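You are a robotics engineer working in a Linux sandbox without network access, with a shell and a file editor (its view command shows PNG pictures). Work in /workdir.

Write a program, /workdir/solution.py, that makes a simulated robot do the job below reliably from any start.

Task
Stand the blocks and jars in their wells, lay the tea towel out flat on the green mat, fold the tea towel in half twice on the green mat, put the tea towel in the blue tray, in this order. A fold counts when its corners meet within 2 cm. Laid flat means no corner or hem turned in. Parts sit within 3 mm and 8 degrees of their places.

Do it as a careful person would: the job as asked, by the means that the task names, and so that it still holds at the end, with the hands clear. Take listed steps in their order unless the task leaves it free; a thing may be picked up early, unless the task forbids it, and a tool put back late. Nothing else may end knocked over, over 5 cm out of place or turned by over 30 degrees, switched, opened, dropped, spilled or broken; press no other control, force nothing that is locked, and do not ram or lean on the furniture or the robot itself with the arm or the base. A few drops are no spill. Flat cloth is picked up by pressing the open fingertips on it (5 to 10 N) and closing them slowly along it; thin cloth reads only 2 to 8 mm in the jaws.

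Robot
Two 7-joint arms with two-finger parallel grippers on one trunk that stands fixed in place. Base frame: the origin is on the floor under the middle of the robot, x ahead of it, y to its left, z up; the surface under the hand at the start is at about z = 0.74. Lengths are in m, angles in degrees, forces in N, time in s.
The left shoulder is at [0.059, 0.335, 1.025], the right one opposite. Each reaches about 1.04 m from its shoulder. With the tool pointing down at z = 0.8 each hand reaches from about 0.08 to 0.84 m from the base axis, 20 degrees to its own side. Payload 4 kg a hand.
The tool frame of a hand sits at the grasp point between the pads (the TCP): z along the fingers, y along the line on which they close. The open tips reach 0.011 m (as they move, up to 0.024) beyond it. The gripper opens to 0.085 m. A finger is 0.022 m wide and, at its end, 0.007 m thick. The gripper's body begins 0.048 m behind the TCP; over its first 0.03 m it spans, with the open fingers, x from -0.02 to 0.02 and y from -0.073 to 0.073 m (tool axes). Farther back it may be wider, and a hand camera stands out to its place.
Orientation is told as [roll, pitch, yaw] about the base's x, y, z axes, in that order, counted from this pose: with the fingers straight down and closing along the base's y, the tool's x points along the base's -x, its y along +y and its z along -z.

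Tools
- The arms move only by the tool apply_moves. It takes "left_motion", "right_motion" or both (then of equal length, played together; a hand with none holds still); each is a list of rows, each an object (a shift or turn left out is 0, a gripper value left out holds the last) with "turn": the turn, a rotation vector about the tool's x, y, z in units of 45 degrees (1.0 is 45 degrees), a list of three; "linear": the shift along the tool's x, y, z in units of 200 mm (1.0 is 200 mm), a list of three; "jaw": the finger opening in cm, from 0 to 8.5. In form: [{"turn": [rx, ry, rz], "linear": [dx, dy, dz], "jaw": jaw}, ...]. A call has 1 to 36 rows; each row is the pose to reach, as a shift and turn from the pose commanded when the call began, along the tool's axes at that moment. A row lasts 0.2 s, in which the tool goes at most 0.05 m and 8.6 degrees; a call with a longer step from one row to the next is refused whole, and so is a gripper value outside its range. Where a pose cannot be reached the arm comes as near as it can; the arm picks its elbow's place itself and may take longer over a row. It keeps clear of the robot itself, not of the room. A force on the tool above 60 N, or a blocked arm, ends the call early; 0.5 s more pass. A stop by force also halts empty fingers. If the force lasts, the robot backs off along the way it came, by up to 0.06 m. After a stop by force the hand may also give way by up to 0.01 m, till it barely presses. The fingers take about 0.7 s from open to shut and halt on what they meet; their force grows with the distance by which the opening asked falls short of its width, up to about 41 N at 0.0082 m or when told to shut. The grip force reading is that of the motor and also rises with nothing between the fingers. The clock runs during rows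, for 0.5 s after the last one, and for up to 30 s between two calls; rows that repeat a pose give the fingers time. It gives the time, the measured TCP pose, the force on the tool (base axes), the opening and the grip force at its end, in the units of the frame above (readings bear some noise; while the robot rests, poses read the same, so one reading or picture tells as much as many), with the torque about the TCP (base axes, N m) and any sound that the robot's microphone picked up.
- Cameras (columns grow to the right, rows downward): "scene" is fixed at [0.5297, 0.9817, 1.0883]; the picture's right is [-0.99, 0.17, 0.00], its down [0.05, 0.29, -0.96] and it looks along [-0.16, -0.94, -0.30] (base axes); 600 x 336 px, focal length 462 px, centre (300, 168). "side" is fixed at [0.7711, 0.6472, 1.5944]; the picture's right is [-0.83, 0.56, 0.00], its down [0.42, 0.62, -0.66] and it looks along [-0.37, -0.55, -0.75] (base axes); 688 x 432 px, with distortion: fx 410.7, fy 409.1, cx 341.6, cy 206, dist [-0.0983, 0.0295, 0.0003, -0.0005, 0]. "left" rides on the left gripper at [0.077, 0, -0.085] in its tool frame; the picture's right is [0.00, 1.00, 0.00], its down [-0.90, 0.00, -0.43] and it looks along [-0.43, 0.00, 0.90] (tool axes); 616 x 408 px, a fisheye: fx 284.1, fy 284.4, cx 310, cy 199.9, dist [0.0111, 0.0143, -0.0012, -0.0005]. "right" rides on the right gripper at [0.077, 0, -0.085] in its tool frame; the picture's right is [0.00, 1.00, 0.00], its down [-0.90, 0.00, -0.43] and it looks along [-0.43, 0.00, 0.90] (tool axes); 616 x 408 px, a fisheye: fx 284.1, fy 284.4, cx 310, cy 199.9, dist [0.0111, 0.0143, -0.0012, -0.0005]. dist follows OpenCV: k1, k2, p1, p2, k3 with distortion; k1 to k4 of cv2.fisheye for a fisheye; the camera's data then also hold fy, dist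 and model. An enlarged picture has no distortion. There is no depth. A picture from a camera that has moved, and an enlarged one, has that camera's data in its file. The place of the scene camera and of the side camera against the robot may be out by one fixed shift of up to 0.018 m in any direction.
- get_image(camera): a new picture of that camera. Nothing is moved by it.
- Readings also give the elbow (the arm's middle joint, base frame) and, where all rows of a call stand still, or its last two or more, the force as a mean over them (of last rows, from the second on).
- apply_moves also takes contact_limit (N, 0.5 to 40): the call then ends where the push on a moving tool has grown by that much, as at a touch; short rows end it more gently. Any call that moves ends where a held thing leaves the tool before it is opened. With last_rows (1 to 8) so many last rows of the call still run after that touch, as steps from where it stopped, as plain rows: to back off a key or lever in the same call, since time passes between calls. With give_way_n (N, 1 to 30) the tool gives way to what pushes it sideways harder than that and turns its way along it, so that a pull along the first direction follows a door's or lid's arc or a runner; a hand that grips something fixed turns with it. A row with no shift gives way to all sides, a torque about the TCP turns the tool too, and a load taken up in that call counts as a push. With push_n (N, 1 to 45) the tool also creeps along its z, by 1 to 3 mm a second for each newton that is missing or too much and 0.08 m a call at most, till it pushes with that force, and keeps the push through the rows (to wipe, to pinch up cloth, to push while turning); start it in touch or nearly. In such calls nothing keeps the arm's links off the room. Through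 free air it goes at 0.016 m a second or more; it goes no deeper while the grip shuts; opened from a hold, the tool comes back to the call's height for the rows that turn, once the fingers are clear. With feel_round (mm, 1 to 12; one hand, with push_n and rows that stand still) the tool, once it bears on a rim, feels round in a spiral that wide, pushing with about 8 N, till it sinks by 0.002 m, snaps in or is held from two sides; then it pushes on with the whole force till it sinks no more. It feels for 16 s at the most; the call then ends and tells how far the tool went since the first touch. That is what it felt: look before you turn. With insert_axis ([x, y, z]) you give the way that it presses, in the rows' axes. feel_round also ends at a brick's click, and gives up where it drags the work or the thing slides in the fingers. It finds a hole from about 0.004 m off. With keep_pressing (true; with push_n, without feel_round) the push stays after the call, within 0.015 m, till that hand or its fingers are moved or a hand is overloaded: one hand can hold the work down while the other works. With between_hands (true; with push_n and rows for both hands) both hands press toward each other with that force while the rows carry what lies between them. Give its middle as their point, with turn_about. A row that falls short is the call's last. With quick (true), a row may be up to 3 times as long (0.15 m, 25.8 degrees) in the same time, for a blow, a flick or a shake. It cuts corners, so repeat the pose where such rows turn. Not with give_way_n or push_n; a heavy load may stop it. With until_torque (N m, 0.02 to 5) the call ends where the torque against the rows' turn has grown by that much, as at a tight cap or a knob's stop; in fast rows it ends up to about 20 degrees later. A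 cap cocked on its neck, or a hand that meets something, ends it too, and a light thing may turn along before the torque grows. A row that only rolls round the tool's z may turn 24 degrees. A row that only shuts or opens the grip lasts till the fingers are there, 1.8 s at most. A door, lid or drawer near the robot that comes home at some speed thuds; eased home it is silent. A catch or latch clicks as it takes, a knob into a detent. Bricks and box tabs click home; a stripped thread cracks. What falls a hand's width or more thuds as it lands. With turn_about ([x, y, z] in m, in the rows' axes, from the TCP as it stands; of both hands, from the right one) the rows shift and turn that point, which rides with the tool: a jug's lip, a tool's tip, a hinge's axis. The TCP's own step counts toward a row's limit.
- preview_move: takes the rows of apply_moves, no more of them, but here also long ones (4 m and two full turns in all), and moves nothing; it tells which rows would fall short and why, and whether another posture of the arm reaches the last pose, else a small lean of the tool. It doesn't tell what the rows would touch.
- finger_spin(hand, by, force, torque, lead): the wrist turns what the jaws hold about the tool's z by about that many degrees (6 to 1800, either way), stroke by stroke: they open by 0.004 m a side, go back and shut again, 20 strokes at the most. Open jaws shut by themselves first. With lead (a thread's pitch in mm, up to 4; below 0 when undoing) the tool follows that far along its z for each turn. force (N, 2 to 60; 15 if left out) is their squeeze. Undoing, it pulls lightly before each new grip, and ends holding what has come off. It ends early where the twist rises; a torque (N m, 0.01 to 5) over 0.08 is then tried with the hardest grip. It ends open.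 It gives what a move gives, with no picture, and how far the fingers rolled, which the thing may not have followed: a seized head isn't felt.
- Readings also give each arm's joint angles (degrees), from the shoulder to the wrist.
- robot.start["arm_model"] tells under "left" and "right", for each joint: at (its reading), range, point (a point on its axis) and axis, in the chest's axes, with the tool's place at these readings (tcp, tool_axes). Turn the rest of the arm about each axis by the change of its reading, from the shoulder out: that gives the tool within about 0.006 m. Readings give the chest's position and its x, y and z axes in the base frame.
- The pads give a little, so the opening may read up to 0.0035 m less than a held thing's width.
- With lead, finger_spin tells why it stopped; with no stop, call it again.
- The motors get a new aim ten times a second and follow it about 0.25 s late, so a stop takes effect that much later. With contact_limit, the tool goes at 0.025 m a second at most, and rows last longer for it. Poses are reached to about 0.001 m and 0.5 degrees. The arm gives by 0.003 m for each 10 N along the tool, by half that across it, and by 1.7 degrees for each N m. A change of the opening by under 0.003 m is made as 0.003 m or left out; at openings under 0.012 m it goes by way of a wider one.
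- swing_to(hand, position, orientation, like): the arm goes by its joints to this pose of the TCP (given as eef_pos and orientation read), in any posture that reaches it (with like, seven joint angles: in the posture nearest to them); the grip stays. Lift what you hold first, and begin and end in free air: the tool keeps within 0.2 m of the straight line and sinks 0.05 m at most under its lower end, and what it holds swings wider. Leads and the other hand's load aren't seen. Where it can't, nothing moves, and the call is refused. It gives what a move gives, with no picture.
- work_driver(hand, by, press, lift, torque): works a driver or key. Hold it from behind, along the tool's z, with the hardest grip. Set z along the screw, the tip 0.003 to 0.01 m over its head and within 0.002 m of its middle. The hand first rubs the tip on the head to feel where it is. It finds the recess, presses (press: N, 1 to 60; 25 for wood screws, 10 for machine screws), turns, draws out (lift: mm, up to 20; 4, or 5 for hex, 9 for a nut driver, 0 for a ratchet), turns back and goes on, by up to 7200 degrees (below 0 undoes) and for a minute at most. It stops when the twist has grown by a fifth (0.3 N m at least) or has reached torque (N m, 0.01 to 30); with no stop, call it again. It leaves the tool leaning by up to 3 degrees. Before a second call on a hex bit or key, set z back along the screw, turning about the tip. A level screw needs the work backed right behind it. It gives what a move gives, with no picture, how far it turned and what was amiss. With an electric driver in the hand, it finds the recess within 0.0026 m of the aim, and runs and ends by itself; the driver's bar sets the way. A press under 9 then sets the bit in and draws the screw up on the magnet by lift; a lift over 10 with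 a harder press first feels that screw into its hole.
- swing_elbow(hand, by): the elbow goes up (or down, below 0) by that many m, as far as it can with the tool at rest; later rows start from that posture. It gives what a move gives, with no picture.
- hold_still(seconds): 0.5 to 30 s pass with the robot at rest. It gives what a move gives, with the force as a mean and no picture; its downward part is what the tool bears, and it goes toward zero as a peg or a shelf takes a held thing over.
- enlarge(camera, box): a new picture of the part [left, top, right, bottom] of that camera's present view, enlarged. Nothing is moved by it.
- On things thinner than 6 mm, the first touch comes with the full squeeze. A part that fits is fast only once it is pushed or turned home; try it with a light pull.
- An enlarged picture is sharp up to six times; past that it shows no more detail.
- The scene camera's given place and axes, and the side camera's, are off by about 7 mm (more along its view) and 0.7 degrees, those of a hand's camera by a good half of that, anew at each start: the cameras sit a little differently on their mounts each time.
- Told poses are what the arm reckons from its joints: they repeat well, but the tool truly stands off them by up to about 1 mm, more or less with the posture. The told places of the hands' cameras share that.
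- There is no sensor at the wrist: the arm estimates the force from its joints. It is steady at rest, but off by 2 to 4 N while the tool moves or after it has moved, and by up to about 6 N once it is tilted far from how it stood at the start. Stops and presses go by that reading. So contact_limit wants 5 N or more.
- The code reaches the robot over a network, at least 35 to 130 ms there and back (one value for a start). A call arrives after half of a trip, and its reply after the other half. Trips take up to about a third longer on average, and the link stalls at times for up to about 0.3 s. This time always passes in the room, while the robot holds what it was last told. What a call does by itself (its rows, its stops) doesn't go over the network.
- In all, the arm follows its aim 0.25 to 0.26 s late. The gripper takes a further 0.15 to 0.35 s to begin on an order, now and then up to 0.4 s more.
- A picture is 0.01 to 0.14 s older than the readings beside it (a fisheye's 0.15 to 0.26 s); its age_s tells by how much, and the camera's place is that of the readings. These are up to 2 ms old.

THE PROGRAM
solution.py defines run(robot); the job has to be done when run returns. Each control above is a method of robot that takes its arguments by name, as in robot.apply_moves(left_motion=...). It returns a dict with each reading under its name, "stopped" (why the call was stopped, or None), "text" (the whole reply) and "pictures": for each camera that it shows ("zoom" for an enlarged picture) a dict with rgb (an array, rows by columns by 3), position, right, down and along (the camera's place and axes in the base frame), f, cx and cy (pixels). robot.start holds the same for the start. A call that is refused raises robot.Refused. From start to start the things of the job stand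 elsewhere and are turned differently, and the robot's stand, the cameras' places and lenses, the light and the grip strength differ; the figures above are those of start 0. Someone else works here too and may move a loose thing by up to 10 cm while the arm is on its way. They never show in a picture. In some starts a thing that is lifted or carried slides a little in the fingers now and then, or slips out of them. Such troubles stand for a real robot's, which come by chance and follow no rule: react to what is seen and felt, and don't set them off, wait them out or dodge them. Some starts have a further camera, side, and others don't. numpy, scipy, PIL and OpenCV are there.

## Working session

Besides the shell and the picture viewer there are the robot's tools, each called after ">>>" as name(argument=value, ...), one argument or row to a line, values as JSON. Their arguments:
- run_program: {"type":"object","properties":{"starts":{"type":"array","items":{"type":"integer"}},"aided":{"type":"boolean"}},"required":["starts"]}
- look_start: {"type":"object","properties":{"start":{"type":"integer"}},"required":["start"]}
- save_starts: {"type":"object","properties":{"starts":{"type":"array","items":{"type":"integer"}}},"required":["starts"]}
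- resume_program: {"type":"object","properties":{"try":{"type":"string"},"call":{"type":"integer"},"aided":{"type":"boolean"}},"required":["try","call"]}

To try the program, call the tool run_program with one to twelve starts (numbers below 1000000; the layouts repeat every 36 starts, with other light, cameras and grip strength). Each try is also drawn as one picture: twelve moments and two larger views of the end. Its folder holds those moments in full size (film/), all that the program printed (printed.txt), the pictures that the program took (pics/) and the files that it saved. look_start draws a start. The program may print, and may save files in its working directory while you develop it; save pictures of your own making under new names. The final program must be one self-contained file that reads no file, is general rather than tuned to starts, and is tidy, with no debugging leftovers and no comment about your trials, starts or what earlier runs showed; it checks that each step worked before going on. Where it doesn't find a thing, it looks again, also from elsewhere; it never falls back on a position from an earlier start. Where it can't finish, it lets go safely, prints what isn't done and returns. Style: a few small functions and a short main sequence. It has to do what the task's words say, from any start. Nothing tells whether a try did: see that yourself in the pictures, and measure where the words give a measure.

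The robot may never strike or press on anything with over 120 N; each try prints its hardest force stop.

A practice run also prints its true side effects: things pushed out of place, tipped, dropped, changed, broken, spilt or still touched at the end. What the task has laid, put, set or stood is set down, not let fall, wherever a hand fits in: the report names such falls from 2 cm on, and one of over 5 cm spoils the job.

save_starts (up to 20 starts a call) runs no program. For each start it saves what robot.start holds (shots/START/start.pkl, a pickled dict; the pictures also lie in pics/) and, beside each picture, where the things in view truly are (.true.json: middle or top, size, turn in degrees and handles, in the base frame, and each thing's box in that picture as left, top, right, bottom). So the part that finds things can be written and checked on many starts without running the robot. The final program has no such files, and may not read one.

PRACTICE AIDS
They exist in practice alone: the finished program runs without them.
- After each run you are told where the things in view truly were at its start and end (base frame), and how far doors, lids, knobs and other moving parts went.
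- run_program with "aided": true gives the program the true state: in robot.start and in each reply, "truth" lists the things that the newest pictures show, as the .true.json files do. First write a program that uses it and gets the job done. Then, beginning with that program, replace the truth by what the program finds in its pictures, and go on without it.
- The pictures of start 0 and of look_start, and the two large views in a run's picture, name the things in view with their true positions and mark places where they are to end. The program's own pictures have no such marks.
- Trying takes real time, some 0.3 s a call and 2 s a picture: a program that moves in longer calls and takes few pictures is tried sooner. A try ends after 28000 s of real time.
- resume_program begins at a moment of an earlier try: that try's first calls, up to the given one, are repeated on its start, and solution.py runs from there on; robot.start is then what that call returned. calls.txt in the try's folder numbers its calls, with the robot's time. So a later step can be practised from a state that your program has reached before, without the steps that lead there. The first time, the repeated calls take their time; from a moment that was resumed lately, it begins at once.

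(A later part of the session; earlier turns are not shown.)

```bash
cd /workdir && cat src/towel.py
```

```text
# ---------------------------------------------------------------- seeing the towel

TOWEL_LONG, TOWEL_SHORT = 0.456, 0.316
ONCE_FOLDED, TWICE_FOLDED = (TOWEL_LONG / 2, TOWEL_SHORT), (TOWEL_LONG / 2, TOWEL_SHORT / 2)
STRIPE_INSET = 0.019
TRAY_SIZE, TRAY_TOP = np.array([0.215, 0.28]), 0.77
PRINT_PITCH = np.array([0.0845, 0.088])


@dataclass
class Tip:
    """A point of the towel's outline. At a true corner `hem` runs along the striped hem and `side` down the other."""
    place: np.ndarray
    hem: np.ndarray
    side: np.ndarray
    likeness: float

    @property
    def is_corner(self):
        return self.likeness > 0.75


@dataclass
class Hem:
    """A long hem of the spread towel: its left and right ends, and by how much cloth is missing at its worst spot."""
    ends: tuple
    fault: float

    @property
    def middle(self):
        return (self.ends[0].place + self.ends[1].place) / 2

    @property
    def length(self):
        return np.linalg.norm(self.ends[0].place - self.ends[1].place)

    @property
    def outward(self):
        return -unit(self.ends[0].side + self.ends[1].side)


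def cloth_colours(rgb, view):
    """Which of a view's colours are the towel's orange, and which its pale ground; glare on the table is paler too."""
    red, blue = tints(rgb)
    glare = rgb[..., 1] > 250 * view.gain[1]
    return (red > 0.75) & (blue < -0.1), (red > 0.22) & (blue > 0.06 * glare) & (rgb[..., 1] > 10)


class Towel:
    """The towel as seen from above."""

    def __init__(self, view, mat, spot, z=TABLE_Z + 0.002):
        self.top = top = TopView(view, spot + 0.06 * mat.ahead, (0.68, 0.80), z)
        rgb, local = cv2.GaussianBlur(top.rgb, (0, 0), 0.8), mat.local(top.xy)
        on_table = top.clear & (local[..., 0] > -MAT_SIZE[0] / 2 - 0.02) & (local[..., 1] < MAT_SIZE[1] / 2 + 0.008)
        self.orange, pale = (colour & on_table for colour in cloth_colours(rgb, view))
        self.mask = ndimage.binary_fill_holes(largest(opened(~opened(~(pale | self.orange), 5), 5)))
        self.area = self.mask.sum() * 1e-6
        if self.area < 0.006:
            raise Trouble("the towel is not in view")
        self.orange &= self.mask
        self.dark = self.mask & (rgb[..., 1] < 0.5 * np.median(rgb[self.mask, 1]))
        self.rim = top.place(outline(self.mask))
        self.middle = top.xy[self.mask].mean(0)
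        self.is_cut_off = ndimage.binary_dilation(self.mask, iterations=6)[~top.clear].any()
        self.motifs = self.find_motifs()
        self.tips = list(self.find_tips(22, 125))
        self.tips += [tip for tip in self.find_tips(50, 120)
                      if all(np.linalg.norm(tip.place - other.place) > 0.035 for other in self.tips)]
        self.corners = [tip for tip in self.tips if tip.is_corner]

    def find_tips(self, arm, widest):
        """The points at which the outline, taken `arm` millimetres to either side, makes an angle under `widest`."""
        run = np.concatenate([[0], np.cumsum(np.linalg.norm(np.diff(self.rim, axis=0), axis=1))])
        rim = np.column_stack([np.interp(np.arange(0, run[-1], 0.001), run, self.rim[:, k]) for k in (0, 1)])
        rim = ndimage.gaussian_filter1d(rim, 1.0, axis=0, mode="wrap")
        on, back = (np.roll(rim, -steps, axis=0) - rim for steps in (arm, -arm))
        angle = np.degrees(np.arctan2(on[:, 1] * back[:, 0] - on[:, 0] * back[:, 1], (on * back).sum(1))) % 360
        for i in np.flatnonzero((angle == ndimage.minimum_filter1d(angle, 35, mode="wrap")) & (angle < widest)):
            sides = [unit(rim[(i + (arm + 8) * way) % len(rim)] - rim[(i + (arm - 16) * way) % len(rim)]) for way in (1, -1)]
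            options = [Tip(rim[i], hem, side, self.corner_likeness(rim[i], hem, side))
                       for hem, side in (sides, sides[::-1])]
            yield max(options, key=lambda tip: tip.likeness)

    def corner_likeness(self, place, hem, side):
        """Near 1 for a right angle with the stripe along `hem`; more if the print is in its place, less if too near."""
        def orange(along, inward):
            return self.top.read(self.orange, place + along[:, None, None] * hem + inward[:, None] * side)
        along = np.linspace(0.005, 0.035, 11)
        stripe = orange(along, STRIPE_INSET + np.linspace(-0.004, 0.004, 9)).max(1).mean()
        stray = orange(along, np.array([0.006, 0.033])).mean()
        pumpkin = orange(np.linspace(0.05, 0.075, 6), np.linspace(0.06, 0.085, 6)).mean()
        too_near = orange(np.linspace(0.004, 0.026, 6), np.linspace(0.055, 0.085, 6)).mean()
        return stripe - stray - 2 * max(abs(hem @ side) - 0.25, 0) + 0.3 * min(pumpkin, 0.5) - min(3 * too_near, 0.5)

    def find_motifs(self):
        """The middles of the printed pumpkins and bats."""
        labels, _ = ndimage.label(ndimage.binary_fill_holes(self.orange | self.dark))
        spots = [self.top.xy[box][labels[box] == i + 1] for i, box in enumerate(ndimage.find_objects(labels))]
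        return np.array([spot.mean(0) for spot in spots if len(spot) > 120 and np.ptp(spot, axis=0).max() < 0.05
                         and np.linalg.eigvalsh(np.cov(spot.T))[0] > 0.0026 ** 2]).reshape(-1, 2)

    def frame(self):
        """The middle of the smallest rectangle round the towel and the direction of its side nearest to y."""
        middle, _, angle = cv2.minAreaRect(np.float32(self.rim * 1000))
        return np.array(middle) / 1000, direction(wrap(angle, 90) + 90)

    def edge(self, start, way):
        """Where the cloth ends, going from a point on it."""
        line = start + np.arange(0, 0.5, 0.0005)[:, None] * way
        return line[np.argmax(self.top.read(self.mask, line) < 0.5)]

    def stripe_along(self, corner, end):
        """The share of the way from a corner to the other end of its hem on which the stripe shows."""
        inward = left_of(unit(end - corner.place))
        inward *= np.sign(inward @ corner.side)
        band = np.linspace(corner.place, end, 40)[:, None] + np.linspace(-0.02, 0.05, 36)[:, None] * inward
        return self.top.read(self.orange, band).max(1).mean()

    def long_hem(self, tips):
        """The two ends of a striped hem that lies on top, one of them a true corner; None if there is none."""
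        found = []
        for corner, tip in product(tips, repeat=2):
            length, way = np.linalg.norm(tip.place - corner.place), unit(tip.place - corner.place)
            if corner.is_corner and 0.34 < length < TOWEL_LONG + 0.03 and way @ corner.hem > 0.88:
                inward = left_of(way) * np.sign(left_of(way) @ corner.side)
                if not (tip.is_corner and tip.hem @ way < -0.8 and tip.side @ inward > 0):
                    tip = Tip(tip.place, -way, inward, 0.0)
                stripe = self.stripe_along(corner, tip.place)
                if stripe > 0.75 and (tip.is_corner or length > 0.38):
                    found.append((stripe + 0.5 * tip.is_corner + 3 * min(length, 0.45), corner, tip))
        return max(found, key=lambda entry: entry[0])[1:] if found else None

    def ear(self, held, outward):
        """On the towel laid double along its diagonal, the corner whose long hem runs on top to the held one."""
        tips = [tip for tip in self.tips if 0.3 < np.linalg.norm(held - tip.place) < 0.48 and (tip.place - held) @ outward > 0.06
                and tip.likeness > 0.5 and tip.hem @ unit(held - tip.place) > 0.8
                and self.stripe_along(tip, tip.place + 0.75 * (held - tip.place)) > 0.7]
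        return max(tips, key=lambda tip: tip.likeness, default=None)

    def is_folded_to(self, size):
        """Whether the outline is a full rectangle of about that size, so that no layer sticks out or is turned in."""
        box = cv2.minAreaRect(np.float32(self.rim * 1000))
        excess = np.sort(box[1]) / 1000 - np.sort(size)
        gaps = [np.linalg.norm(self.rim - corner, axis=1).min() for corner in cv2.boxPoints(box) / 1000]
        log('shape', excess * 1000, np.array(gaps).round(3) * 1000, self.area / np.prod(size))
        return (excess < VAR["ex"]).all() and (excess > -0.02).all() and max(gaps) < 0.025

    def spread_hems(self):
        """The near and the far hem, judged by where the print says they should be; none unless all the print shows."""
        if len(self.motifs) != 15:
            return []
        lengthwise = self.frame()[1]
        columns = self.motifs[np.argsort(self.motifs @ lengthwise)].reshape(5, 3, 2)
        seen = np.concatenate([column[np.argsort(-column @ left_of(lengthwise))] for column in columns])
        own = np.array(list(product(range(-2, 3), range(-1, 2)))) * PRINT_PITCH
        steps = [np.linalg.norm(np.diff(seen.reshape(5, 3, 2), axis=k), axis=2) - PRINT_PITCH[k] for k in (0, 1)]
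        in_order = max(np.abs(step).max() for step in steps) < 0.02
        return [self.hem_by_print(own, seen, row) for row in (-1, 1)] if in_order else []

    def hem_by_print(self, own, seen, row):
        def edge_point(spot):
            """Where a spot of the towel's edge should lie, going by the motifs near it, and the towel's axes there."""
            weights = np.exp(-np.linalg.norm(own - spot, axis=1, keepdims=True) / 0.06)
            fit = np.linalg.lstsq(weights * np.insert(own - spot, 2, 1, axis=1), weights * seen)[0]
            nearest = np.argmin(np.linalg.norm(own - spot, axis=1))
            axes = np.array([unit(fit[0]), unit(fit[1])])
            return seen[nearest] + (spot - own[nearest]) @ axes, axes

        def missing(point):
            return np.linalg.norm(self.rim - point, axis=1).min() * (self.top.read(self.mask, point[None])[0] < 0.5)

        half = np.array([TOWEL_LONG, row * TOWEL_SHORT]) / 2
        spots = [half * (share, 1) for share in np.linspace(-1, 1, 11)] + [half * (end, share) for end in (1, -1) for share in (0, 0.5)]
        ends = []
        for end in (1, -1):
            corner, axes = edge_point(half * (end, 1))
            inward = -end * axes[0], -row * axes[1]
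            ends.append(Tip(self.rim[np.argmin(np.linalg.norm(self.rim - corner + 0.02 * sum(inward), axis=1))], *inward, 1.0))
        return Hem(tuple(ends), max(missing(edge_point(spot)[0]) for spot in spots))


def tray_in(views, spot):
    """The tray, if the views show its far rim from end to end."""
    points = []
    for view in views:
        top = TopView(view, spot, (0.7, 0.7), TRAY_TOP)
        red, blue = tints(cv2.GaussianBlur(top.rgb, (0, 0), 1.0))
        points += list(top.xy[largest(opened((blue > 0.27) & (red < 0.25) & (top.rgb[..., 2] > 50), 5))])
    if len(points) < 3000:
        return None
    square = Frame(np.zeros(2), wrap(cv2.minAreaRect(np.float32(points) * 1000)[2], 90))
    ahead, left = square.local(np.array(points)).T
    tray = Frame(square.place(ahead.max() - TRAY_SIZE[0] / 2, (left.min() + left.max()) / 2), square.turn)
    log('TRAY', tray.middle, tray.turn, np.ptp(ahead), np.ptp(left))
    return tray if abs(np.ptp(left) - TRAY_SIZE[1]) < 0.02 else None


# ---------------------------------------------------------------- handling the towel

TOUCH_Z = 0.762
PINCH, DEEP_PINCH = 0.048, 0.076
EDGE_INSET, EDGE_GAP = 0.018, 0.005
ARC = ((0.155, 0.09), (0.11, 0.11), (0.065, 0.095), (0.022, 0.052), (0.009, 0.035), (0, 0.015))


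@dataclass
class Pinch:
    """Fingers set down `width` apart about `middle`; while they close along `way` the hand shifts and tilts."""
    middle: np.ndarray
    way: np.ndarray
    yaw: float = -180.0
    shift: np.ndarray = field(default_factory=lambda: np.zeros(2))
    width: float = PINCH
    hem: np.ndarray = None
    lean: np.ndarray = field(default_factory=lambda: np.zeros(2))
    tilt: float = 0.0


def edge_pinch(edge, inward, yaw, width):
    """One finger pins the layers while the other, set on the mat beside their edge, pushes them all up against it."""
    lean, tilt = VAR['lean'][width > PINCH]
    return Pinch(edge + (width / 2 - EDGE_GAP) * inward, inward, yaw, inward * width / 2, width, lean=lean * inward, tilt=tilt)


def corner_pinch(tip):
    """One finger pins the hem while the other sweeps the corner up against it."""
    middle = tip.place + (PINCH / 2 + 0.006) * tip.hem + 0.011 * tip.side
    return Pinch(middle, tip.hem, shift=tip.hem * PINCH / 2, hem=tip.hem)


def tip_pinch(place, inward):
    return Pinch(place + (PINCH / 2 + 0.006) * inward, inward, hem=inward)


class TowelWork:
    def __init__(self, arms, eyes, mat):
        self.arms, self.eyes, self.mat = arms, eyes, mat
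        self.tray = self.find_tray()
        self.bed = Frame(mat.place(0, np.clip(self.tray_edge + 0.015 + TOWEL_LONG / 2, 0, 0.036)), mat.turn)
        self.square = {}

    @property
    def tray_edge(self):
        """How far to the left of the mat's middle the tray reaches."""
        return max(self.mat.local(self.tray.place(end * TRAY_SIZE[0] / 2, TRAY_SIZE[1] / 2))[1] for end in (1, -1))

    def find_tray(self):
        park(self.arms, "left")
        for ahead, left in ((-0.06, -0.40), (-0.06, -0.52), (-0.06, -0.28), (0.08, -0.40), (-0.18, -0.40)):
            spot = self.mat.place(ahead, left)
            tray = tray_in([self.eyes["right"].look(at(spot, TRAY_TOP), -180, 0.38, 40)], spot)
            if tray:
                return tray
        raise Trouble("the blue tray was not found")

    def gap_to_tray(self, place):
        return (np.abs(self.tray.local(place)) - TRAY_SIZE / 2).max()

    def look(self, hand, spot, z=TABLE_Z + 0.002):
        towel = Towel(self.eyes[hand].look(at(spot, TABLE_Z), self.mat.turn - 180, 0.40, 38, 11), self.mat, spot, z)
        dbg_towel(self, towel)
        return towel

    def survey(self):
        """Sees the whole towel, wherever on the table it lies."""
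        for spot in (self.mat.middle, self.tray.middle, self.mat.place(0.25), self.mat.place(0, 0.15)):
            hand = "right" if spot is self.tray.middle else "left"
            park(self.arms, OTHER[hand])
            try:
                towel = self.look(hand, spot)
                return self.look(hand, towel.middle) if towel.is_cut_off else towel
            except Trouble:
                continue
        raise Trouble("the towel was not found")

    def touch_down(self, pinches):
        """Sets the fingertips on the cloth, clear of the tray's rim."""
        poses = {}
        for hand, pinch in pinches.items():
            yaw = easy_yaw(hand, pinch.middle, heading(pinch.way) + 90, near=pinch.yaw)
            if pinch.hem is not None:
                self.square[hand] = yaw - wrap(heading(pinch.hem) - heading(-SIDE[hand] * self.mat.left))
            gap = min(self.gap_to_tray(pinch.middle + end * (pinch.width / 2 + 0.008) * pinch.way) for end in (1, -1))
            middle = pinch.middle + self.tray.left * max(0.012 - gap, 0) * (self.gap_to_tray(pinch.middle) > 0)
            pose = Pose(at(middle, TABLE_Z + tip_reach(pinch.width) + 0.0005), yaw, pinch.lean, pinch.width)
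            pose = reachable(hand, pose, left_of(pinch.way))
            rise = 0.0001 * np.linalg.norm(pose.lean) + 0.0005 * abs(pose.lean @ pinch.way)
< truncated lines 291-382 >
...tail = towel.rim[np.argmax(SIDE[hand] * towel.rim @ self.mat.left)]
        if SIDE[hand] * self.bed.local(tail)[1] < -0.08:
            raise Trouble("the towel does not hang out")
        tips = [tip for tip in towel.corners if np.linalg.norm(tip.place - tail) < 0.03]
        if tips and -SIDE[hand] * tips[0].hem @ self.mat.left > 0.3:
            self.pinch({hand: corner_pinch(tips[0])})
        else:
            nearby = towel.mask & (np.linalg.norm(towel.top.xy - tail, axis=2) < 0.06)
            self.pinch({hand: tip_pinch(tail, unit(towel.top.xy[nearby].mean(0) - tail))})
        self.rise(0.12, [hand])

    def pull_out(self, towel, tips):
        """Draws the towel out between a tip and the end that hangs lowest from it, and lays it down so.

        From a corner that is the diagonal, and if the corner's long hem comes to lie on top, that is taken next."""
        def body_side(tip):
            return np.sign(left_of(tip.hem) @ tip.side) * SIDE[self.hand_for(tip)]

        def merit(tip):
            return 9 + tip.likeness + 0.1 * body_side(tip) if tip.is_corner else (
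                np.linalg.norm(tip.place - towel.middle) + 0.05 * tip.likeness)

        tip = max(tips, key=merit, default=Tip(towel.middle, self.mat.left, self.mat.left, 0.0))
        if tip.is_corner:
            hand, pinch, side = self.hand_for(tip), corner_pinch(tip), body_side(tip)
        else:
            pinch, side = tip_pinch(tip.place, unit(tip.hem + tip.side)), -1
            hand = "left" if self.bed.local(tip.place)[1] > 0 else "right"
        way = side * self.mat.ahead
        park(self.arms, OTHER[hand])
        self.pinch({hand: pinch})
        self.trail(hand, 0.51 if tip.is_corner else 0.45)
        self.take_tail(OTHER[hand])
        end = self.bed.place(max(0.2, 0.7 - self.mat.middle[0]) if side > 0 else -0.14)
        self.drape(end, way, self.mat.left, 0.25, 0.36, 0.36 if tip.is_corner else 0.28)
        self.release([OTHER[hand]])
        spot = end - 0.16 * way - SIDE[hand] * 0.05 * self.mat.left
        ear = self.look(OTHER[hand], spot).ear(self.arms.pose(hand).pos[:2], -way) if tip.is_corner else None
        if ear:
            self.pinch({OTHER[hand]: corner_pinch(ear)})
            self.lay_out(-way)
        else:
            self.release([hand])

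    def lay_out(self, way):
        """Lays the towel on the mat by the long hem that the hands hold, that hem leading along `way`."""
        self.rise(0.08)
        away = way @ self.mat.ahead > 0
        end = self.bed.middle + way * (TOWEL_SHORT / 2 + (0.012 if away else -0.008))
        room = end[0] - 0.21 if away else 0.86 - end[0]
        end = end + way * max(0.41 - room, 0)
        self.drape(end, way, self.mat.left, 0.335, np.clip(room, 0.41, 0.46), 0.29)
        wipe = [(0, 0), (0, 0), (0.5, 0), (1, 0), *((1, shift) for shift in np.linspace(0, 0.03, 6))]
        self.arms.play({hand: [self.arms.pose(hand).moved(at(SIDE[hand] * self.mat.left * shift, 0), jaw=PINCH * share)
                               for share, shift in wipe] for hand in HANDS}, push_n=4)
        self.rise(0.06)

    def lay_by_hem(self, ends):
        ends = dict(zip(HANDS, sorted(ends, key=lambda tip: -tip.place @ self.mat.left)))
        between = ends["left"].place - ends["right"].place
        self.pinch({hand: corner_pinch(tip) for hand, tip in ends.items()})
        self.lay_out(self.mat.ahead * np.sign(left_of(between) @ (ends["left"].side + ends["right"].side)))

    def shifts_for(self, hem):
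        """How both ends of a hem have to go, sideways and outward, to lie taut in their places on the mat."""
        way = self.mat.ahead * np.sign(hem.outward @ self.mat.ahead)
        goal = self.bed.middle + way * max(TOWEL_SHORT / 2 - 0.003, *((tip.place - self.bed.middle) @ way + 0.003 for tip in hem.ends))
        return [goal + SIDE[hand] * self.mat.left * (TOWEL_LONG / 2 + 0.003) - tip.place for hand, tip in zip(HANDS, hem.ends)]

    def slide(self, hem):
        """Presses on both ends of a hem and draws it taut and to its place; the rest of the towel follows."""
        self.touch_down({hand: Pinch(tip.place + 0.034 * tip.hem + 0.014 * tip.side, tip.hem, width=0.04)
                         for hand, tip in zip(HANDS, hem.ends)})
        shifts = self.shifts_for(hem)
        rows = min(2 + int(max(map(np.linalg.norm, shifts)) / 0.006), 30)
        self.arms.play({hand: [self.arms.pose(hand).moved(at(shift * share, 0)) for share in (0, 0, *np.linspace(0, 1, rows))]
                        for hand, shift in zip(HANDS, shifts)}, push_n=5)
        self.rise(0.06)

    def is_on_bed(self, hem):
        return hem.length > TOWEL_LONG - 0.01 and all(
            (np.abs(self.mat.local(tip.place)) < MAT_SIZE / 2 - 0.002).all() and abs(self.bed.local(tip.place)[1]) < TOWEL_LONG / 2 + 0.014
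            for tip in hem.ends)

    def flatten_step(self, towel, history):
        """Does what the towel needs next to lie flat on the mat, and names that; None if it lies so."""
        def count(step, since):
            return list(takewhile(lambda done: done not in since, reversed(history))).count(step)

        hems, slides = sorted(towel.spread_hems(), key=lambda hem: hem.fault), count("slide", since=("lay", "pull"))
        fault = hems[1].fault if hems else np.inf
        if fault < (0.009 if slides < 3 else 0.012) and all(map(self.is_on_bed, hems)):
            return None
        if slides < (5 if fault < 0.012 else 3 if fault < 0.017 else 2 if fault < 0.03 else 0):
            self.slide(max(hems, key=lambda hem: hem.fault + max(map(np.linalg.norm, self.shifts_for(hem)))))
            return "slide"
        tips = [tip for tip in towel.tips if self.gap_to_tray(tip.place) > -0.005 and self.mat.local(tip.place)[0] > -0.202]
        ends = hems[0].ends if hems and hems[0].fault < 0.02 else towel.long_hem(tips)
        if ends and towel.area > 0.06 and count("lay", since=("pull",)) < 3 and history[-2:] != ["mishap"] * 2:
            self.lay_by_hem(ends)
            return "lay"
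        self.pull_out(towel, tips)
        return "pull"

    def flatten(self):
        history = []
        while len(history) < VAR['steps']:
            towel = self.survey()
            try:
                history.append(self.flatten_step(towel, history))
            except Trouble as trouble:
                print(f"Trying again: {trouble}.")
                log('TROUBLE', trouble)
                history.append("mishap")
                self.put_down()
            log('==', history[-1])
            if history[-1] is None:
                return towel
        raise Trouble("the towel does not lie flat")

    def put_down(self):
        """After a mishap, lowers onto the mat whatever cloth the hands still hold, and lets go."""
        poses = {hand: self.arms.pose(hand) for hand in HANDS if 0.0009 < self.arms.width(hand) < 0.015}
        for hand in HANDS:
            if hand not in poses:
                self.arms.set_jaws({hand: 0.035})
                park(self.arms, hand)
        middle = np.mean([pose.pos for pose in poses.values()] or [np.zeros(3)], axis=0)
        if middle[2] > TOUCH_Z + 0.03:
            path = at(self.bed.place(-0.04), max(middle[2], 0.95)), at(self.bed.place(0.08), TOUCH_Z + 0.015)
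            self.arms.move({hand: [reachable(hand, Pose(point + at(pose.pos - middle, 0), pose.yaw)) for point in path]
                            for hand, pose in poses.items()}, step=0.025)
        if poses:
            self.release(poses)

    def check_fold(self, size):
        towel = self.survey()
        if not towel.is_folded_to(size):
            raise Trouble("the corners of a fold do not meet")
        return towel

    def fold_across(self, towel):
        """Pinches both long hems at their middles, lifts the towel so that it hangs double and lays it down."""
        middle, lengthwise = towel.frame()
        column = towel.motifs[np.argsort(np.abs((towel.motifs - middle) @ lengthwise))[:3]]
        near, centre, far = column[np.argsort(column @ self.mat.ahead)]
        way, across, pinches = -self.mat.left, unit(far - near), {}
        # On a far mat both hands lean alike, which keeps the near one clear of the far one's arm.
        lean = across * np.degrees(np.arcsin(max(middle[0] - 0.46, 0) / HAND_LENGTH))
        for hand, motif in (("left", far), ("right", near)):
            outward = unit(motif - centre)
            pinches[hand] = Pinch(towel.edge(motif, outward) - 0.015 * outward - VAR['bias'] * way, left_of(across), lean=lean)
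        self.pinch(pinches)
        self.rise(0.25)
        crease = max(-TOWEL_LONG / 4 - self.mat.middle[1], 0.02 - MAT_SIZE[1] / 2, self.tray_edge + 0.045)
        self.drape(self.mat.place(np.clip(0.5 - self.mat.middle[0], -0.015, 0), crease), way, self.mat.ahead, 0.215, 0.30, lean=lean)
        self.release()
        return self.check_fold(ONCE_FOLDED)

    def shift_hands(self, shift, step=0.012):
        self.arms.go({hand: reachable(hand, self.arms.pose(hand).moved(shift)) for hand in HANDS}, step=step)

    def is_left_behind(self, hand, outward):
        """Whether cloth still lies on the mat where the fingers have just peeled an edge up."""
        below = self.arms.pose(hand).pos[:2]
        spots = [at(below + out * outward + SIDE[hand] * aside * self.mat.left, TABLE_Z)
                 for out, aside in product(np.linspace(0.038, 0.056, 7), np.linspace(-0.026, 0.004, 11))]
        view = self.eyes[hand].picture(spots[0], 20)
        pixels = view.project(np.array(spots))
        colours = sample(cv2.GaussianBlur(view.rgb, (0, 0), 1.5), pixels[sample(view.clear, pixels) > 0.5])
        dbg_spots(self, view, pixels)
        log('behind', hand, len(colours), np.any(cloth_colours(colours, view), axis=0).sum(), self.arms.width(hand))
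        return np.any(cloth_colours(colours, view), axis=0).sum() > 0.3 * max(len(colours), 10)

    def lay_edge(self, outward, width, floor=TABLE_Z):
        """Lets the gathered edge spring open, then pins it with one finger and smooths it outward with the other."""
        def fingers(pose, opening, shift):
            return pose.moved(at(outward * shift, 0), jaw=opening)

        poses = {hand: self.arms.pose(hand) for hand in HANDS}
        dbg_x(self, 'down')
        self.arms.play({hand: [fingers(pose, 0.08 * share, (width - 0.04) * share ** 2) for share in (0.15, 0.3, 0.55, 0.8, 1, 1)]
                        for hand, pose in poses.items()})
        self.rise(0.045)
        dbg_x(self, 'off')
        poses = {hand: reachable(hand, Pose(at(pose.pos[:2] + 0.007 * outward, floor + 0.033), pose.yaw, jaw=0.014), self.mat.left)
                 for hand, pose in poses.items()}
        self.arms.go({hand: [pose.moved(0.04 * UP)] * 3 + [pose] for hand, pose in poses.items()}, step=0.012)
        self.arms.play({hand: [fingers(self.arms.pose(hand), opening, (opening - 0.014) / 2)
                               for opening in (0.014, 0.014, 0.014, *np.arange(0.014, width + 0.005, 0.004))] for hand in HANDS}, push_n=VAR['iron'])
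        self.rise(0.06)
        dbg_x(self, 'ironed')

    def lift_edge(self, towel, size, side, width):
        """Peels up all layers at both ends of the far edge (side 1) or the near one (side -1); gives the towel as it lay."""
        for _ in range(3):
            middle, line = towel.frame()
            outward, pinches = -side * left_of(line), {}
            for hand, yaw in (("left", -90), ("right", -270)):
                end = towel.edge(towel.edge(middle, outward) - 0.03 * outward, SIDE[hand] * line)
                pinches[hand] = edge_pinch(towel.edge(end - EDGE_INSET * SIDE[hand] * line, outward), -outward, yaw, width)
            self.pinch(pinches, round(width / 0.0038))
            dbg_x(self, 'pinched', 0.06)
            self.shift_hands(at(-0.035 * outward, 0.05))
            if not any([self.is_left_behind(hand, outward) for hand in HANDS]):
                return towel
            dbg_x(self, 'missed')
            self.shift_hands(at(0.04 * outward, -0.042))
            self.lay_edge(outward, width)
            towel = self.check_fold(size)
        raise Trouble("the layers of the towel could not be picked up together")

    def fold_again(self, towel):
        """Takes the far edge of the once folded towel over in an arc and lays it on the near edge."""
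        towel = self.lift_edge(towel, ONCE_FOLDED, 1, PINCH)
        outward, paths = left_of(towel.frame()[1]), {}
        for hand in HANDS:
            pose = self.arms.pose(hand)
            end = towel.edge(pose.pos[:2], outward) - (PINCH + VAR['short']) * outward
            lean = pose.lean - (pose.lean @ outward) * outward
            paths[hand] = [reachable(hand, Pose(at(end - back * outward, TOUCH_Z + height), pose.yaw, lean)) for back, height in ARC]
        self.arms.go(paths, step=0.015)
        self.check_hold(HANDS)
        self.lay_edge(outward, PINCH)
        return self.check_fold(TWICE_FOLDED)

    def into_tray(self, towel):
        """Carries the folded towel by its open edge, which keeps the corners together, and lays it in the tray."""
        def over(ahead, height):
            return at(self.tray.place(ahead), TOUCH_Z + 0.014 + height)

        self.lift_edge(towel, TWICE_FOLDED, -1, DEEP_PINCH)
        self.rise(0.11)
        dbg_x(self, 'hang', 0.17, 0.84)
        self.carry([over(0.082, 0.15)], self.tray.left)
        views = [self.eyes[hand].picture(at(self.tray.place(0.05, SIDE[hand] * 0.1), TRAY_TOP), 38) for hand in HANDS]
        seen = tray_in(views, self.tray.middle)
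        if seen and np.linalg.norm(seen.middle - self.tray.middle) > 0.012:
            self.tray = seen
            self.carry([over(0.082, 0.15)], self.tray.left)
        self.carry([over(0.082, 0.095), over(0.045, 0.065), over(0.01, 0.03), over(-0.008, 0)], self.tray.left, step=0.012)
        self.lay_edge(-self.tray.ahead, DEEP_PINCH, TABLE_Z + 0.004)
        park(self.arms, "left")
        towel = self.look("right", self.tray.middle, TABLE_Z + 0.012)
        if max(map(self.gap_to_tray, towel.rim)) > 0 or not towel.is_folded_to(TWICE_FOLDED):
            raise Trouble("the towel does not lie folded in the tray")

    def finish(self):
        """Flattens, folds and puts away the towel, and begins again from flat if a later step goes wrong."""
        for attempts_left in range(VAR['tries'])[::-1]:
            try:
                towel = self.flatten()
                log('== FLAT')
                towel = self.fold_across(towel)
                log('== FOLD1')
                towel = self.fold_again(towel)
                log('== FOLD2')
                self.tray = self.find_tray()
                return self.into_tray(towel)
            except Trouble as trouble:
                log('TROUBLE', trouble)
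                self.put_down()
                if not attempts_left:
                    raise
                print(f"Trying again: {trouble}.")
```

```bash
cd /workdir && sed -n 288,385p src/towel.py
```

```text
            pose = Pose(at(middle, TABLE_Z + tip_reach(pinch.width) + 0.0005), yaw, pinch.lean, pinch.width)
            pose = reachable(hand, pose, left_of(pinch.way))
            rise = 0.0001 * np.linalg.norm(pose.lean) + 0.0005 * abs(pose.lean @ pinch.way)
            poses[hand] = pose.moved(at(-0.02 * pose.axes[:2, 2], rise))
        for hand in sorted(poses, key=lambda hand: hand != "left"):
            self.arms.travel(hand, reachable(hand, poses[hand].moved(0.06 * UP)))
        self.arms.go({hand: pose.moved(0.01 * UP) for hand, pose in poses.items()})
        self.arms.move(poses, step=0.005)

    def work_fingers(self, pinches, shares, push):
        """Closes or spreads the fingertips along the cloth; a share is the opening as a part of the pinch's width."""
        def row(pose, pinch, share):
            done = shares[0] - share
            return pose.moved(at(pinch.shift * done, 0), jaw=pinch.width * share, lean=pose.lean + pinch.way * pinch.tilt * done)

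        return self.arms.play({hand: [row(self.arms.pose(hand), pinch, share) for share in shares]
                               for hand, pinch in pinches.items()}, push_n=push)

    def pinch(self, pinches, steps=3):
        self.touch_down(pinches)
        share = 1.0
        for _ in range(3):
            if not self.work_fingers(pinches, (share, *np.linspace(share, 0, steps + 1), 0), 7):
                break
            share = min(max(self.arms.width(hand) / pinch.width for hand, pinch in pinches.items()), 1.0)
        if max(self.arms.width(hand) for hand in pinches) > 0.01:
            self.arms.rest()
        self.check_hold(pinches)

    def check_hold(self, hands):
        for hand in hands:
            if self.arms.width(hand) < 0.0009:
                raise Trouble(f"the {hand} hand has no cloth")

    def rise(self, height, hands=HANDS):
        self.arms.go({hand: reachable(hand, self.arms.pose(hand).moved(height * UP)) for hand in hands}, step=0.03)

    def release(self, hands=HANDS):
        self.arms.set_jaws({hand: 0.035 for hand in hands})
        self.rise(0.06, hands)

    def carry(self, middles, line, span=None, step=0.03, lean=np.zeros(2)):
        """Takes both hands through the middle points, on `line` (from right to left); `span` also squares them up."""
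        poses = {hand: self.arms.pose(hand) for hand in HANDS}
        between = poses["left"].pos - poses["right"].pos
        half = at(line, 0) * (span or min(np.linalg.norm(between), 0.42)) / 2
        yaws = self.square if span else {hand: pose.yaw + wrap(heading(line) - heading(between))
                                         for hand, pose in poses.items()}
        self.arms.go({hand: [reachable(hand, Pose(middle + SIDE[hand] * half, yaws[hand], lean)) for middle in middles]
                      for hand in HANDS}, step=step)
        self.check_hold(HANDS)

    def stretch(self, line, most):
        """Moves the hands apart till the cloth between them is just taut."""
        def apart(by):
            return {hand: self.arms.pose(hand).moved(at(line, 0) * SIDE[hand] * by / 2) for hand in HANDS}

        self.arms.move(apart(most), step=0.004, contact_limit=5)
        log('taut', float(np.linalg.norm(self.arms.pose('left').pos-self.arms.pose('right').pos)))
        self.arms.move(apart(-0.01))

    def drape(self, end, way, line, hang, travel, span=None, lean=np.zeros(2)):
        """Lets what hangs from both hands trail onto the table, the hands going along `way` to `end`."""
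        start, top = end - way * travel, TABLE_Z + hang + 0.025
        here = (self.arms.pose("left").pos + self.arms.pose("right").pos) / 2
        self.carry(np.linspace(at((here[:2] + 2 * start) / 3, top + 0.02), at(start, top), 3), line, span, lean=lean)
        if span:
            self.stretch(line, 0.48 - span)
        else:
            self.arms.rest()
        slope = np.linspace(at(start + way * 0.03, top - 0.03), at(end - way * 0.03, TOUCH_Z + 0.028), 6)
        self.carry([*slope, at(end, TOUCH_Z + 0.009)], line, step=0.02, lean=lean)

    def hand_for(self, tip):
        """The hand that can hold a tip with its hem running toward the other hand."""
        return "left" if tip.hem @ self.mat.left < 0 else "right"

    def trail(self, hand, hang):
        """Hangs the towel from one hand, at most `hang` long, and trails it onto the mat toward that hand's side."""
        ahead = np.clip(0.47 - self.mat.middle[0], -0.07, 0.05)

        def stations(*places):
            return {hand: [reachable(hand, Pose(at(self.bed.place(ahead, SIDE[hand] * left), TABLE_Z + hang + rise), self.square[hand]))
                           for left, rise in places]}

        self.rise(0.1, [hand])
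        self.arms.go(stations((-0.12, -0.2), (-0.12, -0.08), (-0.12, 0.04)), step=0.035)
        self.arms.rest(1.0)
        self.arms.go(stations((-0.07, -0.01), (0.06, -0.11), (0.20, -0.21)), step=0.022)
        self.check_hold([hand])

    def take_tail(self, hand):
        """Takes the end of the towel that trails from the other hand."""
        towel = self.look(hand, self.mat.place(self.mat.local(self.arms.pose(OTHER[hand]).pos[:2])[0], SIDE[hand] * 0.08))
        tail = towel.rim[np.argmax(SIDE[hand] * towel.rim @ self.mat.left)]
        if SIDE[hand] * self.bed.local(tail)[1] < -0.08:
            raise Trouble("the towel does not hang out")
        tips = [tip for tip in towel.corners if np.linalg.norm(tip.place - tail) < 0.03]
```

```bash
cd /workdir && cat src/parts.py
```

```text
# ---------------------------------------------------------------- handling the parts

HAND = "left"
CARRY_Z = 0.865
PITCHES = [0] + [way * pitch for pitch in (10, 20, 30, 45, 55, 65, 90, 110) for way in (1, -1)]
PAD_SPOTS = ((0, 0.012), (0, 0.008), (0.004, 0.007), (-0.004, 0.007), (0.0055, 0.0055), (-0.0055, 0.0055))
BOX_BLEND = np.array([np.kron(np.kron([1 - a, a], [1 - b, b]), [1 - c, c]) for a, b, c in product(np.linspace(0, 1, 6), repeat=3)])
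PROBES = [radius * direction(way) for radius, ways in ((0.001, (0, 180, 90, 270, 45, 225, 135, 315)), (0.0023, range(0, 360, 40)))
          for way in ways]
SEARCH_SPOTS = ((-0.16, 0), (-0.16, 0), (-0.17, -0.13), (-0.17, 0.13), (0, 0), (-0.02, -0.17), (-0.02, 0.17), (0.15, 0))


@dataclass
class Grip:
    """The tool's axes and point in the frame of the part that it holds."""
    kind: Kind
    axes: np.ndarray
    point: np.ndarray

    @staticmethod
    def between(pose, part):
        return Grip(part.kind, part.axes.T @ pose.axes, part.local(pose.pos))

    @property
    def opening(self):
        return self.kind.handle_width + 0.016

    def pose_on(self, part):
        pose = pose_from(part.point(self.point), part.axes @ self.axes, 0.0)
        return replace(pose, yaw=easy_yaw(HAND, pose.pos, pose.yaw, 360))

    def part_in(self, pose):
        axes = pose.axes @ self.axes.T
        return Thing(self.kind.model, axes, pose.pos - axes @ self.point, self.kind)

    def strain(self, part, obstacles):
        """How awkward this grip on the part is for the arm and how tight for the hand; infinite if it is no good."""
        pose = self.pose_on(part)
        margin = min(arm_margin(HAND, pose), arm_margin(HAND, replace(pose, pos=at(pose.pos, CARRY_Z))))
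        wrist = abs(posture(HAND, pose)[1][6]) + np.linalg.norm(pose.lean)
        if margin < 0 or wrist > 150:
            return np.inf
        hand = (BOX_BLEND @ hand_boxes(pose, self.opening)).reshape(-1, 3)
        room = min(thing.gap_to(hand).min() for thing in [part, *obstacles])
        return np.inf if room < 0.0025 else 3000 * max(0.006 - room, 0) + max(10 - margin, 0) + 0.05 * wrist


def grips_on(part, pitches):
    """Ways to hold a part by its head or its lid, each with how far it is from the best hold."""
    kind = part.kind
    for spin, pitch, (aside, depth) in product(heading(part.axes[2]) + np.arange(0, 360, 15), pitches, PAD_SPOTS):
        axes = about_z(spin) @ FINGERS_DOWN @ turn(np.radians([0, pitch, 0]))
        point = kind.handle_height * UP - axes @ [aside, 0, tip_reach(kind.handle_width) - depth]
        yield abs(pitch) + 3000 * (abs(aside) + 0.012 - depth), Grip(kind, axes, point)


def best_move(part, goals, most_pitch, obstacles):
    """The easiest grip that takes the part to one of the goals, and that goal; None if there is none."""
    best, least = None, np.inf
    for cost, grip in sorted(grips_on(part, [pitch for pitch in PITCHES if abs(pitch) <= most_pitch]), key=lambda pair: pair[0]):
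        if cost < least:
            cost += grip.strain(part, obstacles)
        for goal in goals:
            if cost < least and cost + grip.strain(goal, obstacles) < least:
                best, least = (grip, goal), cost + grip.strain(goal, obstacles)
    return best


def raised(thing, height):
    return replace(thing, place=thing.place + height * UP)


class PartsWork:
    def __init__(self, arms, eye, mat):
        self.arms, self.eye, self.mat = arms, eye, mat
        self.holder = self.find_holder()
        self.filled, self.loose, self.grip = [], [], None

    @property
    def empty(self):
        return [(kind, well) for kind, well in WELLS if well not in [well for _, well in self.filled]]

    @property
    def seated(self):
        return [self.seat(kind, well) for kind, well in self.filled]

    def seat(self, kind, well, spin=0.0):
        return Thing(kind.model, self.holder.axes @ about_z(spin), self.holder.point(at(well, -WELL_DEPTH)), kind)

    def views(self, target, distance, half_angle, yaws=(-90, -180, -270)):
        """Views of a point from several sides, beginning with the side that the hand is nearest to."""
        yaws = yaws[::-1] if self.arms.yaw[HAND] < np.mean(yaws) else yaws
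        return [self.eye.look(target, yaw, distance, half_angle, 21) for yaw in yaws]

    def find_holder(self):
        for ahead, left in ((0.05, 0.38), (-0.1, 0.38), (0.15, 0.45)):
            spot = at(self.mat.place(ahead, left), HOLDER_TOP)
            holder = holder_in(self.eye.look(spot, -180, 0.3, 32, 18), spot)
            if holder:
                return holder.fitted(self.views(holder.place, 0.24, 27), SLIDING)
        raise Trouble("the holder was not found")

    def survey(self, spot):
        target = self.holder.point(at(spot, 0))
        views = self.views(target, 0.29, 33, (0, -90, -180, -270))
        self.loose = parts_in(views, self.holder, target, (0.28, 0.34), [kind for kind, _ in self.empty], self.seated)
        dbg_parts(self, 'survey', self.loose, views)

    def inspect(self, expected):
        """The part at about the place of the expected one, from close by."""
        place = expected.middle
        for _ in range(2):
            views = self.views(place, 0.245, 16)
            parts = parts_in(views, self.holder, place, (0.09, 0.09), [kind for kind, _ in self.empty], self.seated, [expected])
            part = min(parts, key=lambda part: np.linalg.norm(part.middle - place), default=None)
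            if part is None or np.linalg.norm(part.middle - place) < 0.02:
                break
            place = part.middle
        if part is None or part.score(views) < 0.28:
            dbg_parts(self, 'none', parts, views)
            raise Trouble("a part is not where it was seen")
        part = part.fitted(views, LOOSE, reaches=(0.001, 0.001))
        dbg_parts(self, 'loose', [part], views)
        if part.tilt < 4:
            part = replace(part, axes=about_z(heading(part.axes[:, 0])))
        gap = gaps_below(part.point(part.model.points), self.holder)
        return raised(part, -np.clip(gap, -0.003, 0.003)).fitted(views, SLIDING, reaches=(0.002, 0.001))

    def spare_spot(self):
        """A free place on the board or the mat, at a distance at which the hand can lean well."""
        spots = [self.holder.point([x, y, BOARD_TOP - HOLDER_TOP]) for x in (-0.15, -0.2) for y in (0, 0.04, -0.04)]
        spots = [spot for spot in spots if all(np.linalg.norm(part.middle - spot) > 0.065 for part in self.loose)]
        return min([*spots, at(self.mat.place(0.15, 0.225), TABLE_Z)],
                   key=lambda spot: abs(np.linalg.norm((spot - SHOULDER[HAND])[:2]) - 0.55))

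    def plan(self, part, is_on_its_lid):
        """A grip and a goal: the well if that can be done in one go, or else a handier pose on a spare spot."""
        def laid(axes):
            goal = Thing(kind.model, axes, spot, kind)
            return raised(goal, spot[2] - goal.point(kind.model.points)[:, 2].min())

        def options():
            if is_on_its_lid:
                yield [laid(leaning(90 * direction(way)) @ about_z(spin)) for way, spin in product(range(0, 360, 45), repeat=2)], 65
            else:
                yield from ((seats, 30), (standing, 65))
                turned = (laid(about_z(way - heading(part.axes[:, 2])) @ part.axes) for way in (90, -90, 135, -135, 45, -45, 180))
                yield from (([goal], 110) for goal in turned if best_move(goal, standing, 65, obstacles))

        kind, spot, obstacles = part.kind, self.spare_spot(), [self.holder, *self.loose, *self.seated]
        well = next(well for other, well in self.empty if other is kind)
        seats = [self.seat(kind, well, spin) for spin in np.arange(0, 360, kind.period)]
        standing = [laid(about_z(spin)) for spin in range(0, 360, 30)]
        for goals, most_pitch in options():
            move = best_move(part, goals, most_pitch, obstacles)
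            if move:
                log('PLAN', kind.name, most_pitch, *[(round(p.yaw), p.lean.round().tolist()) for p in (move[0].pose_on(part), move[0].pose_on(move[1]))])
                return *move, well if goals is seats else None
        raise Trouble(f"no way was found to move the {kind.name}")

    @property
    def held(self):
        return self.grip.part_in(self.arms.pose(HAND))

    def pick(self, part):
        pose = replace(self.grip.pose_on(part), jaw=self.grip.opening)
        self.arms.travel(HAND, pose.moved(-0.035 * pose.axes[:, 2]))
        view = self.eye.picture(part.middle, 18)
        part = part.fitted([view], (0.001, 0.001, 0.0002, 0.002, 0.002, 0.03), reaches=(0.002, 0.001))
        dbg_parts(self, 'hover', [part], [view])
        if part.score([view]) < 0.25:
            raise Trouble(f"the {part.kind.name} has moved")
        pose = self.grip.pose_on(part)
        self.arms.go({HAND: pose.moved(-0.025 * pose.axes[:, 2])})
        self.arms.go({HAND: pose}, step=0.005, contact_limit=8)
        self.arms.set_jaws({HAND: 0.0})
        if abs(self.arms.width(HAND) - part.kind.handle_width) > 0.003:
            raise Trouble(f"the {part.kind.name} is not in the fingers")
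        self.grip = Grip.between(self.arms.pose(HAND), part)

    def carry(self, goal):
        """Takes the held part up, across and down to a pose."""
        here, there = self.arms.pose(HAND), self.grip.pose_on(goal)
        across = [here.toward(there, share) for share in np.linspace(0, 1, 5)]
        self.arms.go({HAND: [reachable(HAND, replace(pose, pos=at(pose.pos, CARRY_Z))) for pose in across] + [there]}, step=0.025)

    def refit_holder(self):
        """Finds the empty wells anew from where the hand is, right over them."""
        view = self.eye.picture(self.held.place, 24)
        for part in [self.held, *self.seated]:
            view.hide(part.point(part.model.points * 1.1))
        was = self.holder
        self.holder = replace(self.holder, model=holder_model(self.empty)).fitted([view], SLIDING, reaches=(0.003, 0.002, 0.001, 0.0006))
        log('holder', (self.holder.place - was.place) * 1000, heading(self.holder.axes[:, 0]), self.holder.score([view]))
        dbg_parts(self, 'held', [self.held], [view])

    def lower(self, goal, height):
        """Lowers the held part toward a pose from that height till it bears on something; gives the height left."""
        self.arms.go({HAND: [self.grip.pose_on(raised(self.held, max(goal.place[2] + height - self.held.place[2], 0))),
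                             self.grip.pose_on(raised(goal, height))]}, step=0.004)
        self.arms.move({HAND: self.grip.pose_on(raised(goal, -0.005))}, step=0.0013, contact_limit=6)
        log('lowered', (self.held.place - goal.place) * 1000, self.arms.force(HAND))
        return self.held.place[2] - goal.place[2]

    def insert(self, goal, well):
        """Lowers the held part into its well; if it lands on the rim, tries a little to one side after another."""
        spin = heading((self.holder.axes.T @ goal.axes)[:, 0])
        self.carry(raised(goal, WELL_DEPTH + 0.018))
        self.refit_holder()
        seat, height = self.seat(goal.kind, well, spin), WELL_DEPTH + 0.005
        for aside in [np.zeros(2), *PROBES]:
            height = self.lower(replace(seat, place=seat.place + at(aside, 0)), height + 0.004)
            if height < WELL_DEPTH - 0.003:
                return self.filled.append((goal.kind, well))
        raise Trouble(f"the {goal.kind.name} does not go into its well")

    def set_down(self, goal):
        self.carry(raised(goal, 0.02))
        self.lower(goal, 0.014)

    def let_go(self):
        self.arms.move({HAND: self.arms.pose(HAND).moved(0.001 * UP)})
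        self.arms.set_jaws({HAND: self.grip.opening})
        here = self.arms.pose(HAND)
        self.arms.go({HAND: here.moved(-0.03 * here.axes[:, 2])}, step=0.015)

    def put_back(self, part):
        """After a mishap, sets what is still in the fingers down where it came from."""
        if self.arms.width(HAND) > 0.005 and self.arms.reading[HAND + "_grip_force"] > 10:
            self.set_down(part)
        self.let_go()

    def put_away(self, part):
        """Takes a part to its well, by way of a spare spot if it has to be turned first."""
        for _ in range(4):
            part = self.inspect(part)
            is_on_its_lid = part.kind.is_jar and part.tilt > 150
            part = end_for_end(part) if is_on_its_lid else part
            self.grip, goal, well = self.plan(part, is_on_its_lid)
            try:
                self.pick(part)
                self.insert(goal, well) if well else self.set_down(goal)
            except Trouble:
                self.put_back(part)
                raise
            self.let_go()
            if well:
                return
            part = end_for_end(goal) if is_on_its_lid else goal

    def check_wells(self):
        """Counts as filled the wells in which their parts are seen to sit, right way up and all the way down."""
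        views = self.views(self.holder.place, 0.25, 24)
        self.holder = replace(self.holder, model=holder_model([])).fitted(views, SLIDING)
        log('outline', self.holder.score(views))
        if self.holder.score(views) < 0.2:
            self.holder = self.find_holder()
            views = self.views(self.holder.place, 0.25, 24)
        self.filled = []
        for kind, well in WELLS:
            seat = replace(self.seat(kind, well), model=kind.model.above(WELL_DEPTH + 0.002))
            down, *up = (raised(seat, height).fitted(views, SNUG, reaches=(0.002, 0.001)).score(views) for height in (0, 0.006, WELL_DEPTH))
            log('WELL', kind.name, down, *up)
            if down > max(0.28, max(up) - 0.02) and not (kind.is_jar and lid_end_up(seat, views).tilt > 90):
                self.filled.append((kind, well))
        dbg_parts(self, 'wells', self.seated, views)

    def place_in_line(self, part):
        """Parts that stand on the very edge of the board go first and lying ones last; otherwise far before near."""
        overhang = (np.abs(self.holder.local(part.middle)[:2] - BOARD_OFFSET) - BOARD_SIZE / 2).max()
        return part.tilt > 10 or abs(overhang) > 0.009, part.tilt > 45, -part.place[0]

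    def fill_wells(self):
        for spot in SEARCH_SPOTS * 2:
            self.survey(spot)
            self.loose.sort(key=self.place_in_line)
            while self.loose:
                try:
                    self.put_away(self.loose.pop(0))
                except Trouble as trouble:
                    print(f"Trying again: {trouble}.")
                    log('TROUBLE', trouble)
            self.check_wells()
            if not self.empty:
                return
        raise Trouble("not in a well: " + ", ".join(kind.name for kind, _ in self.empty))
```

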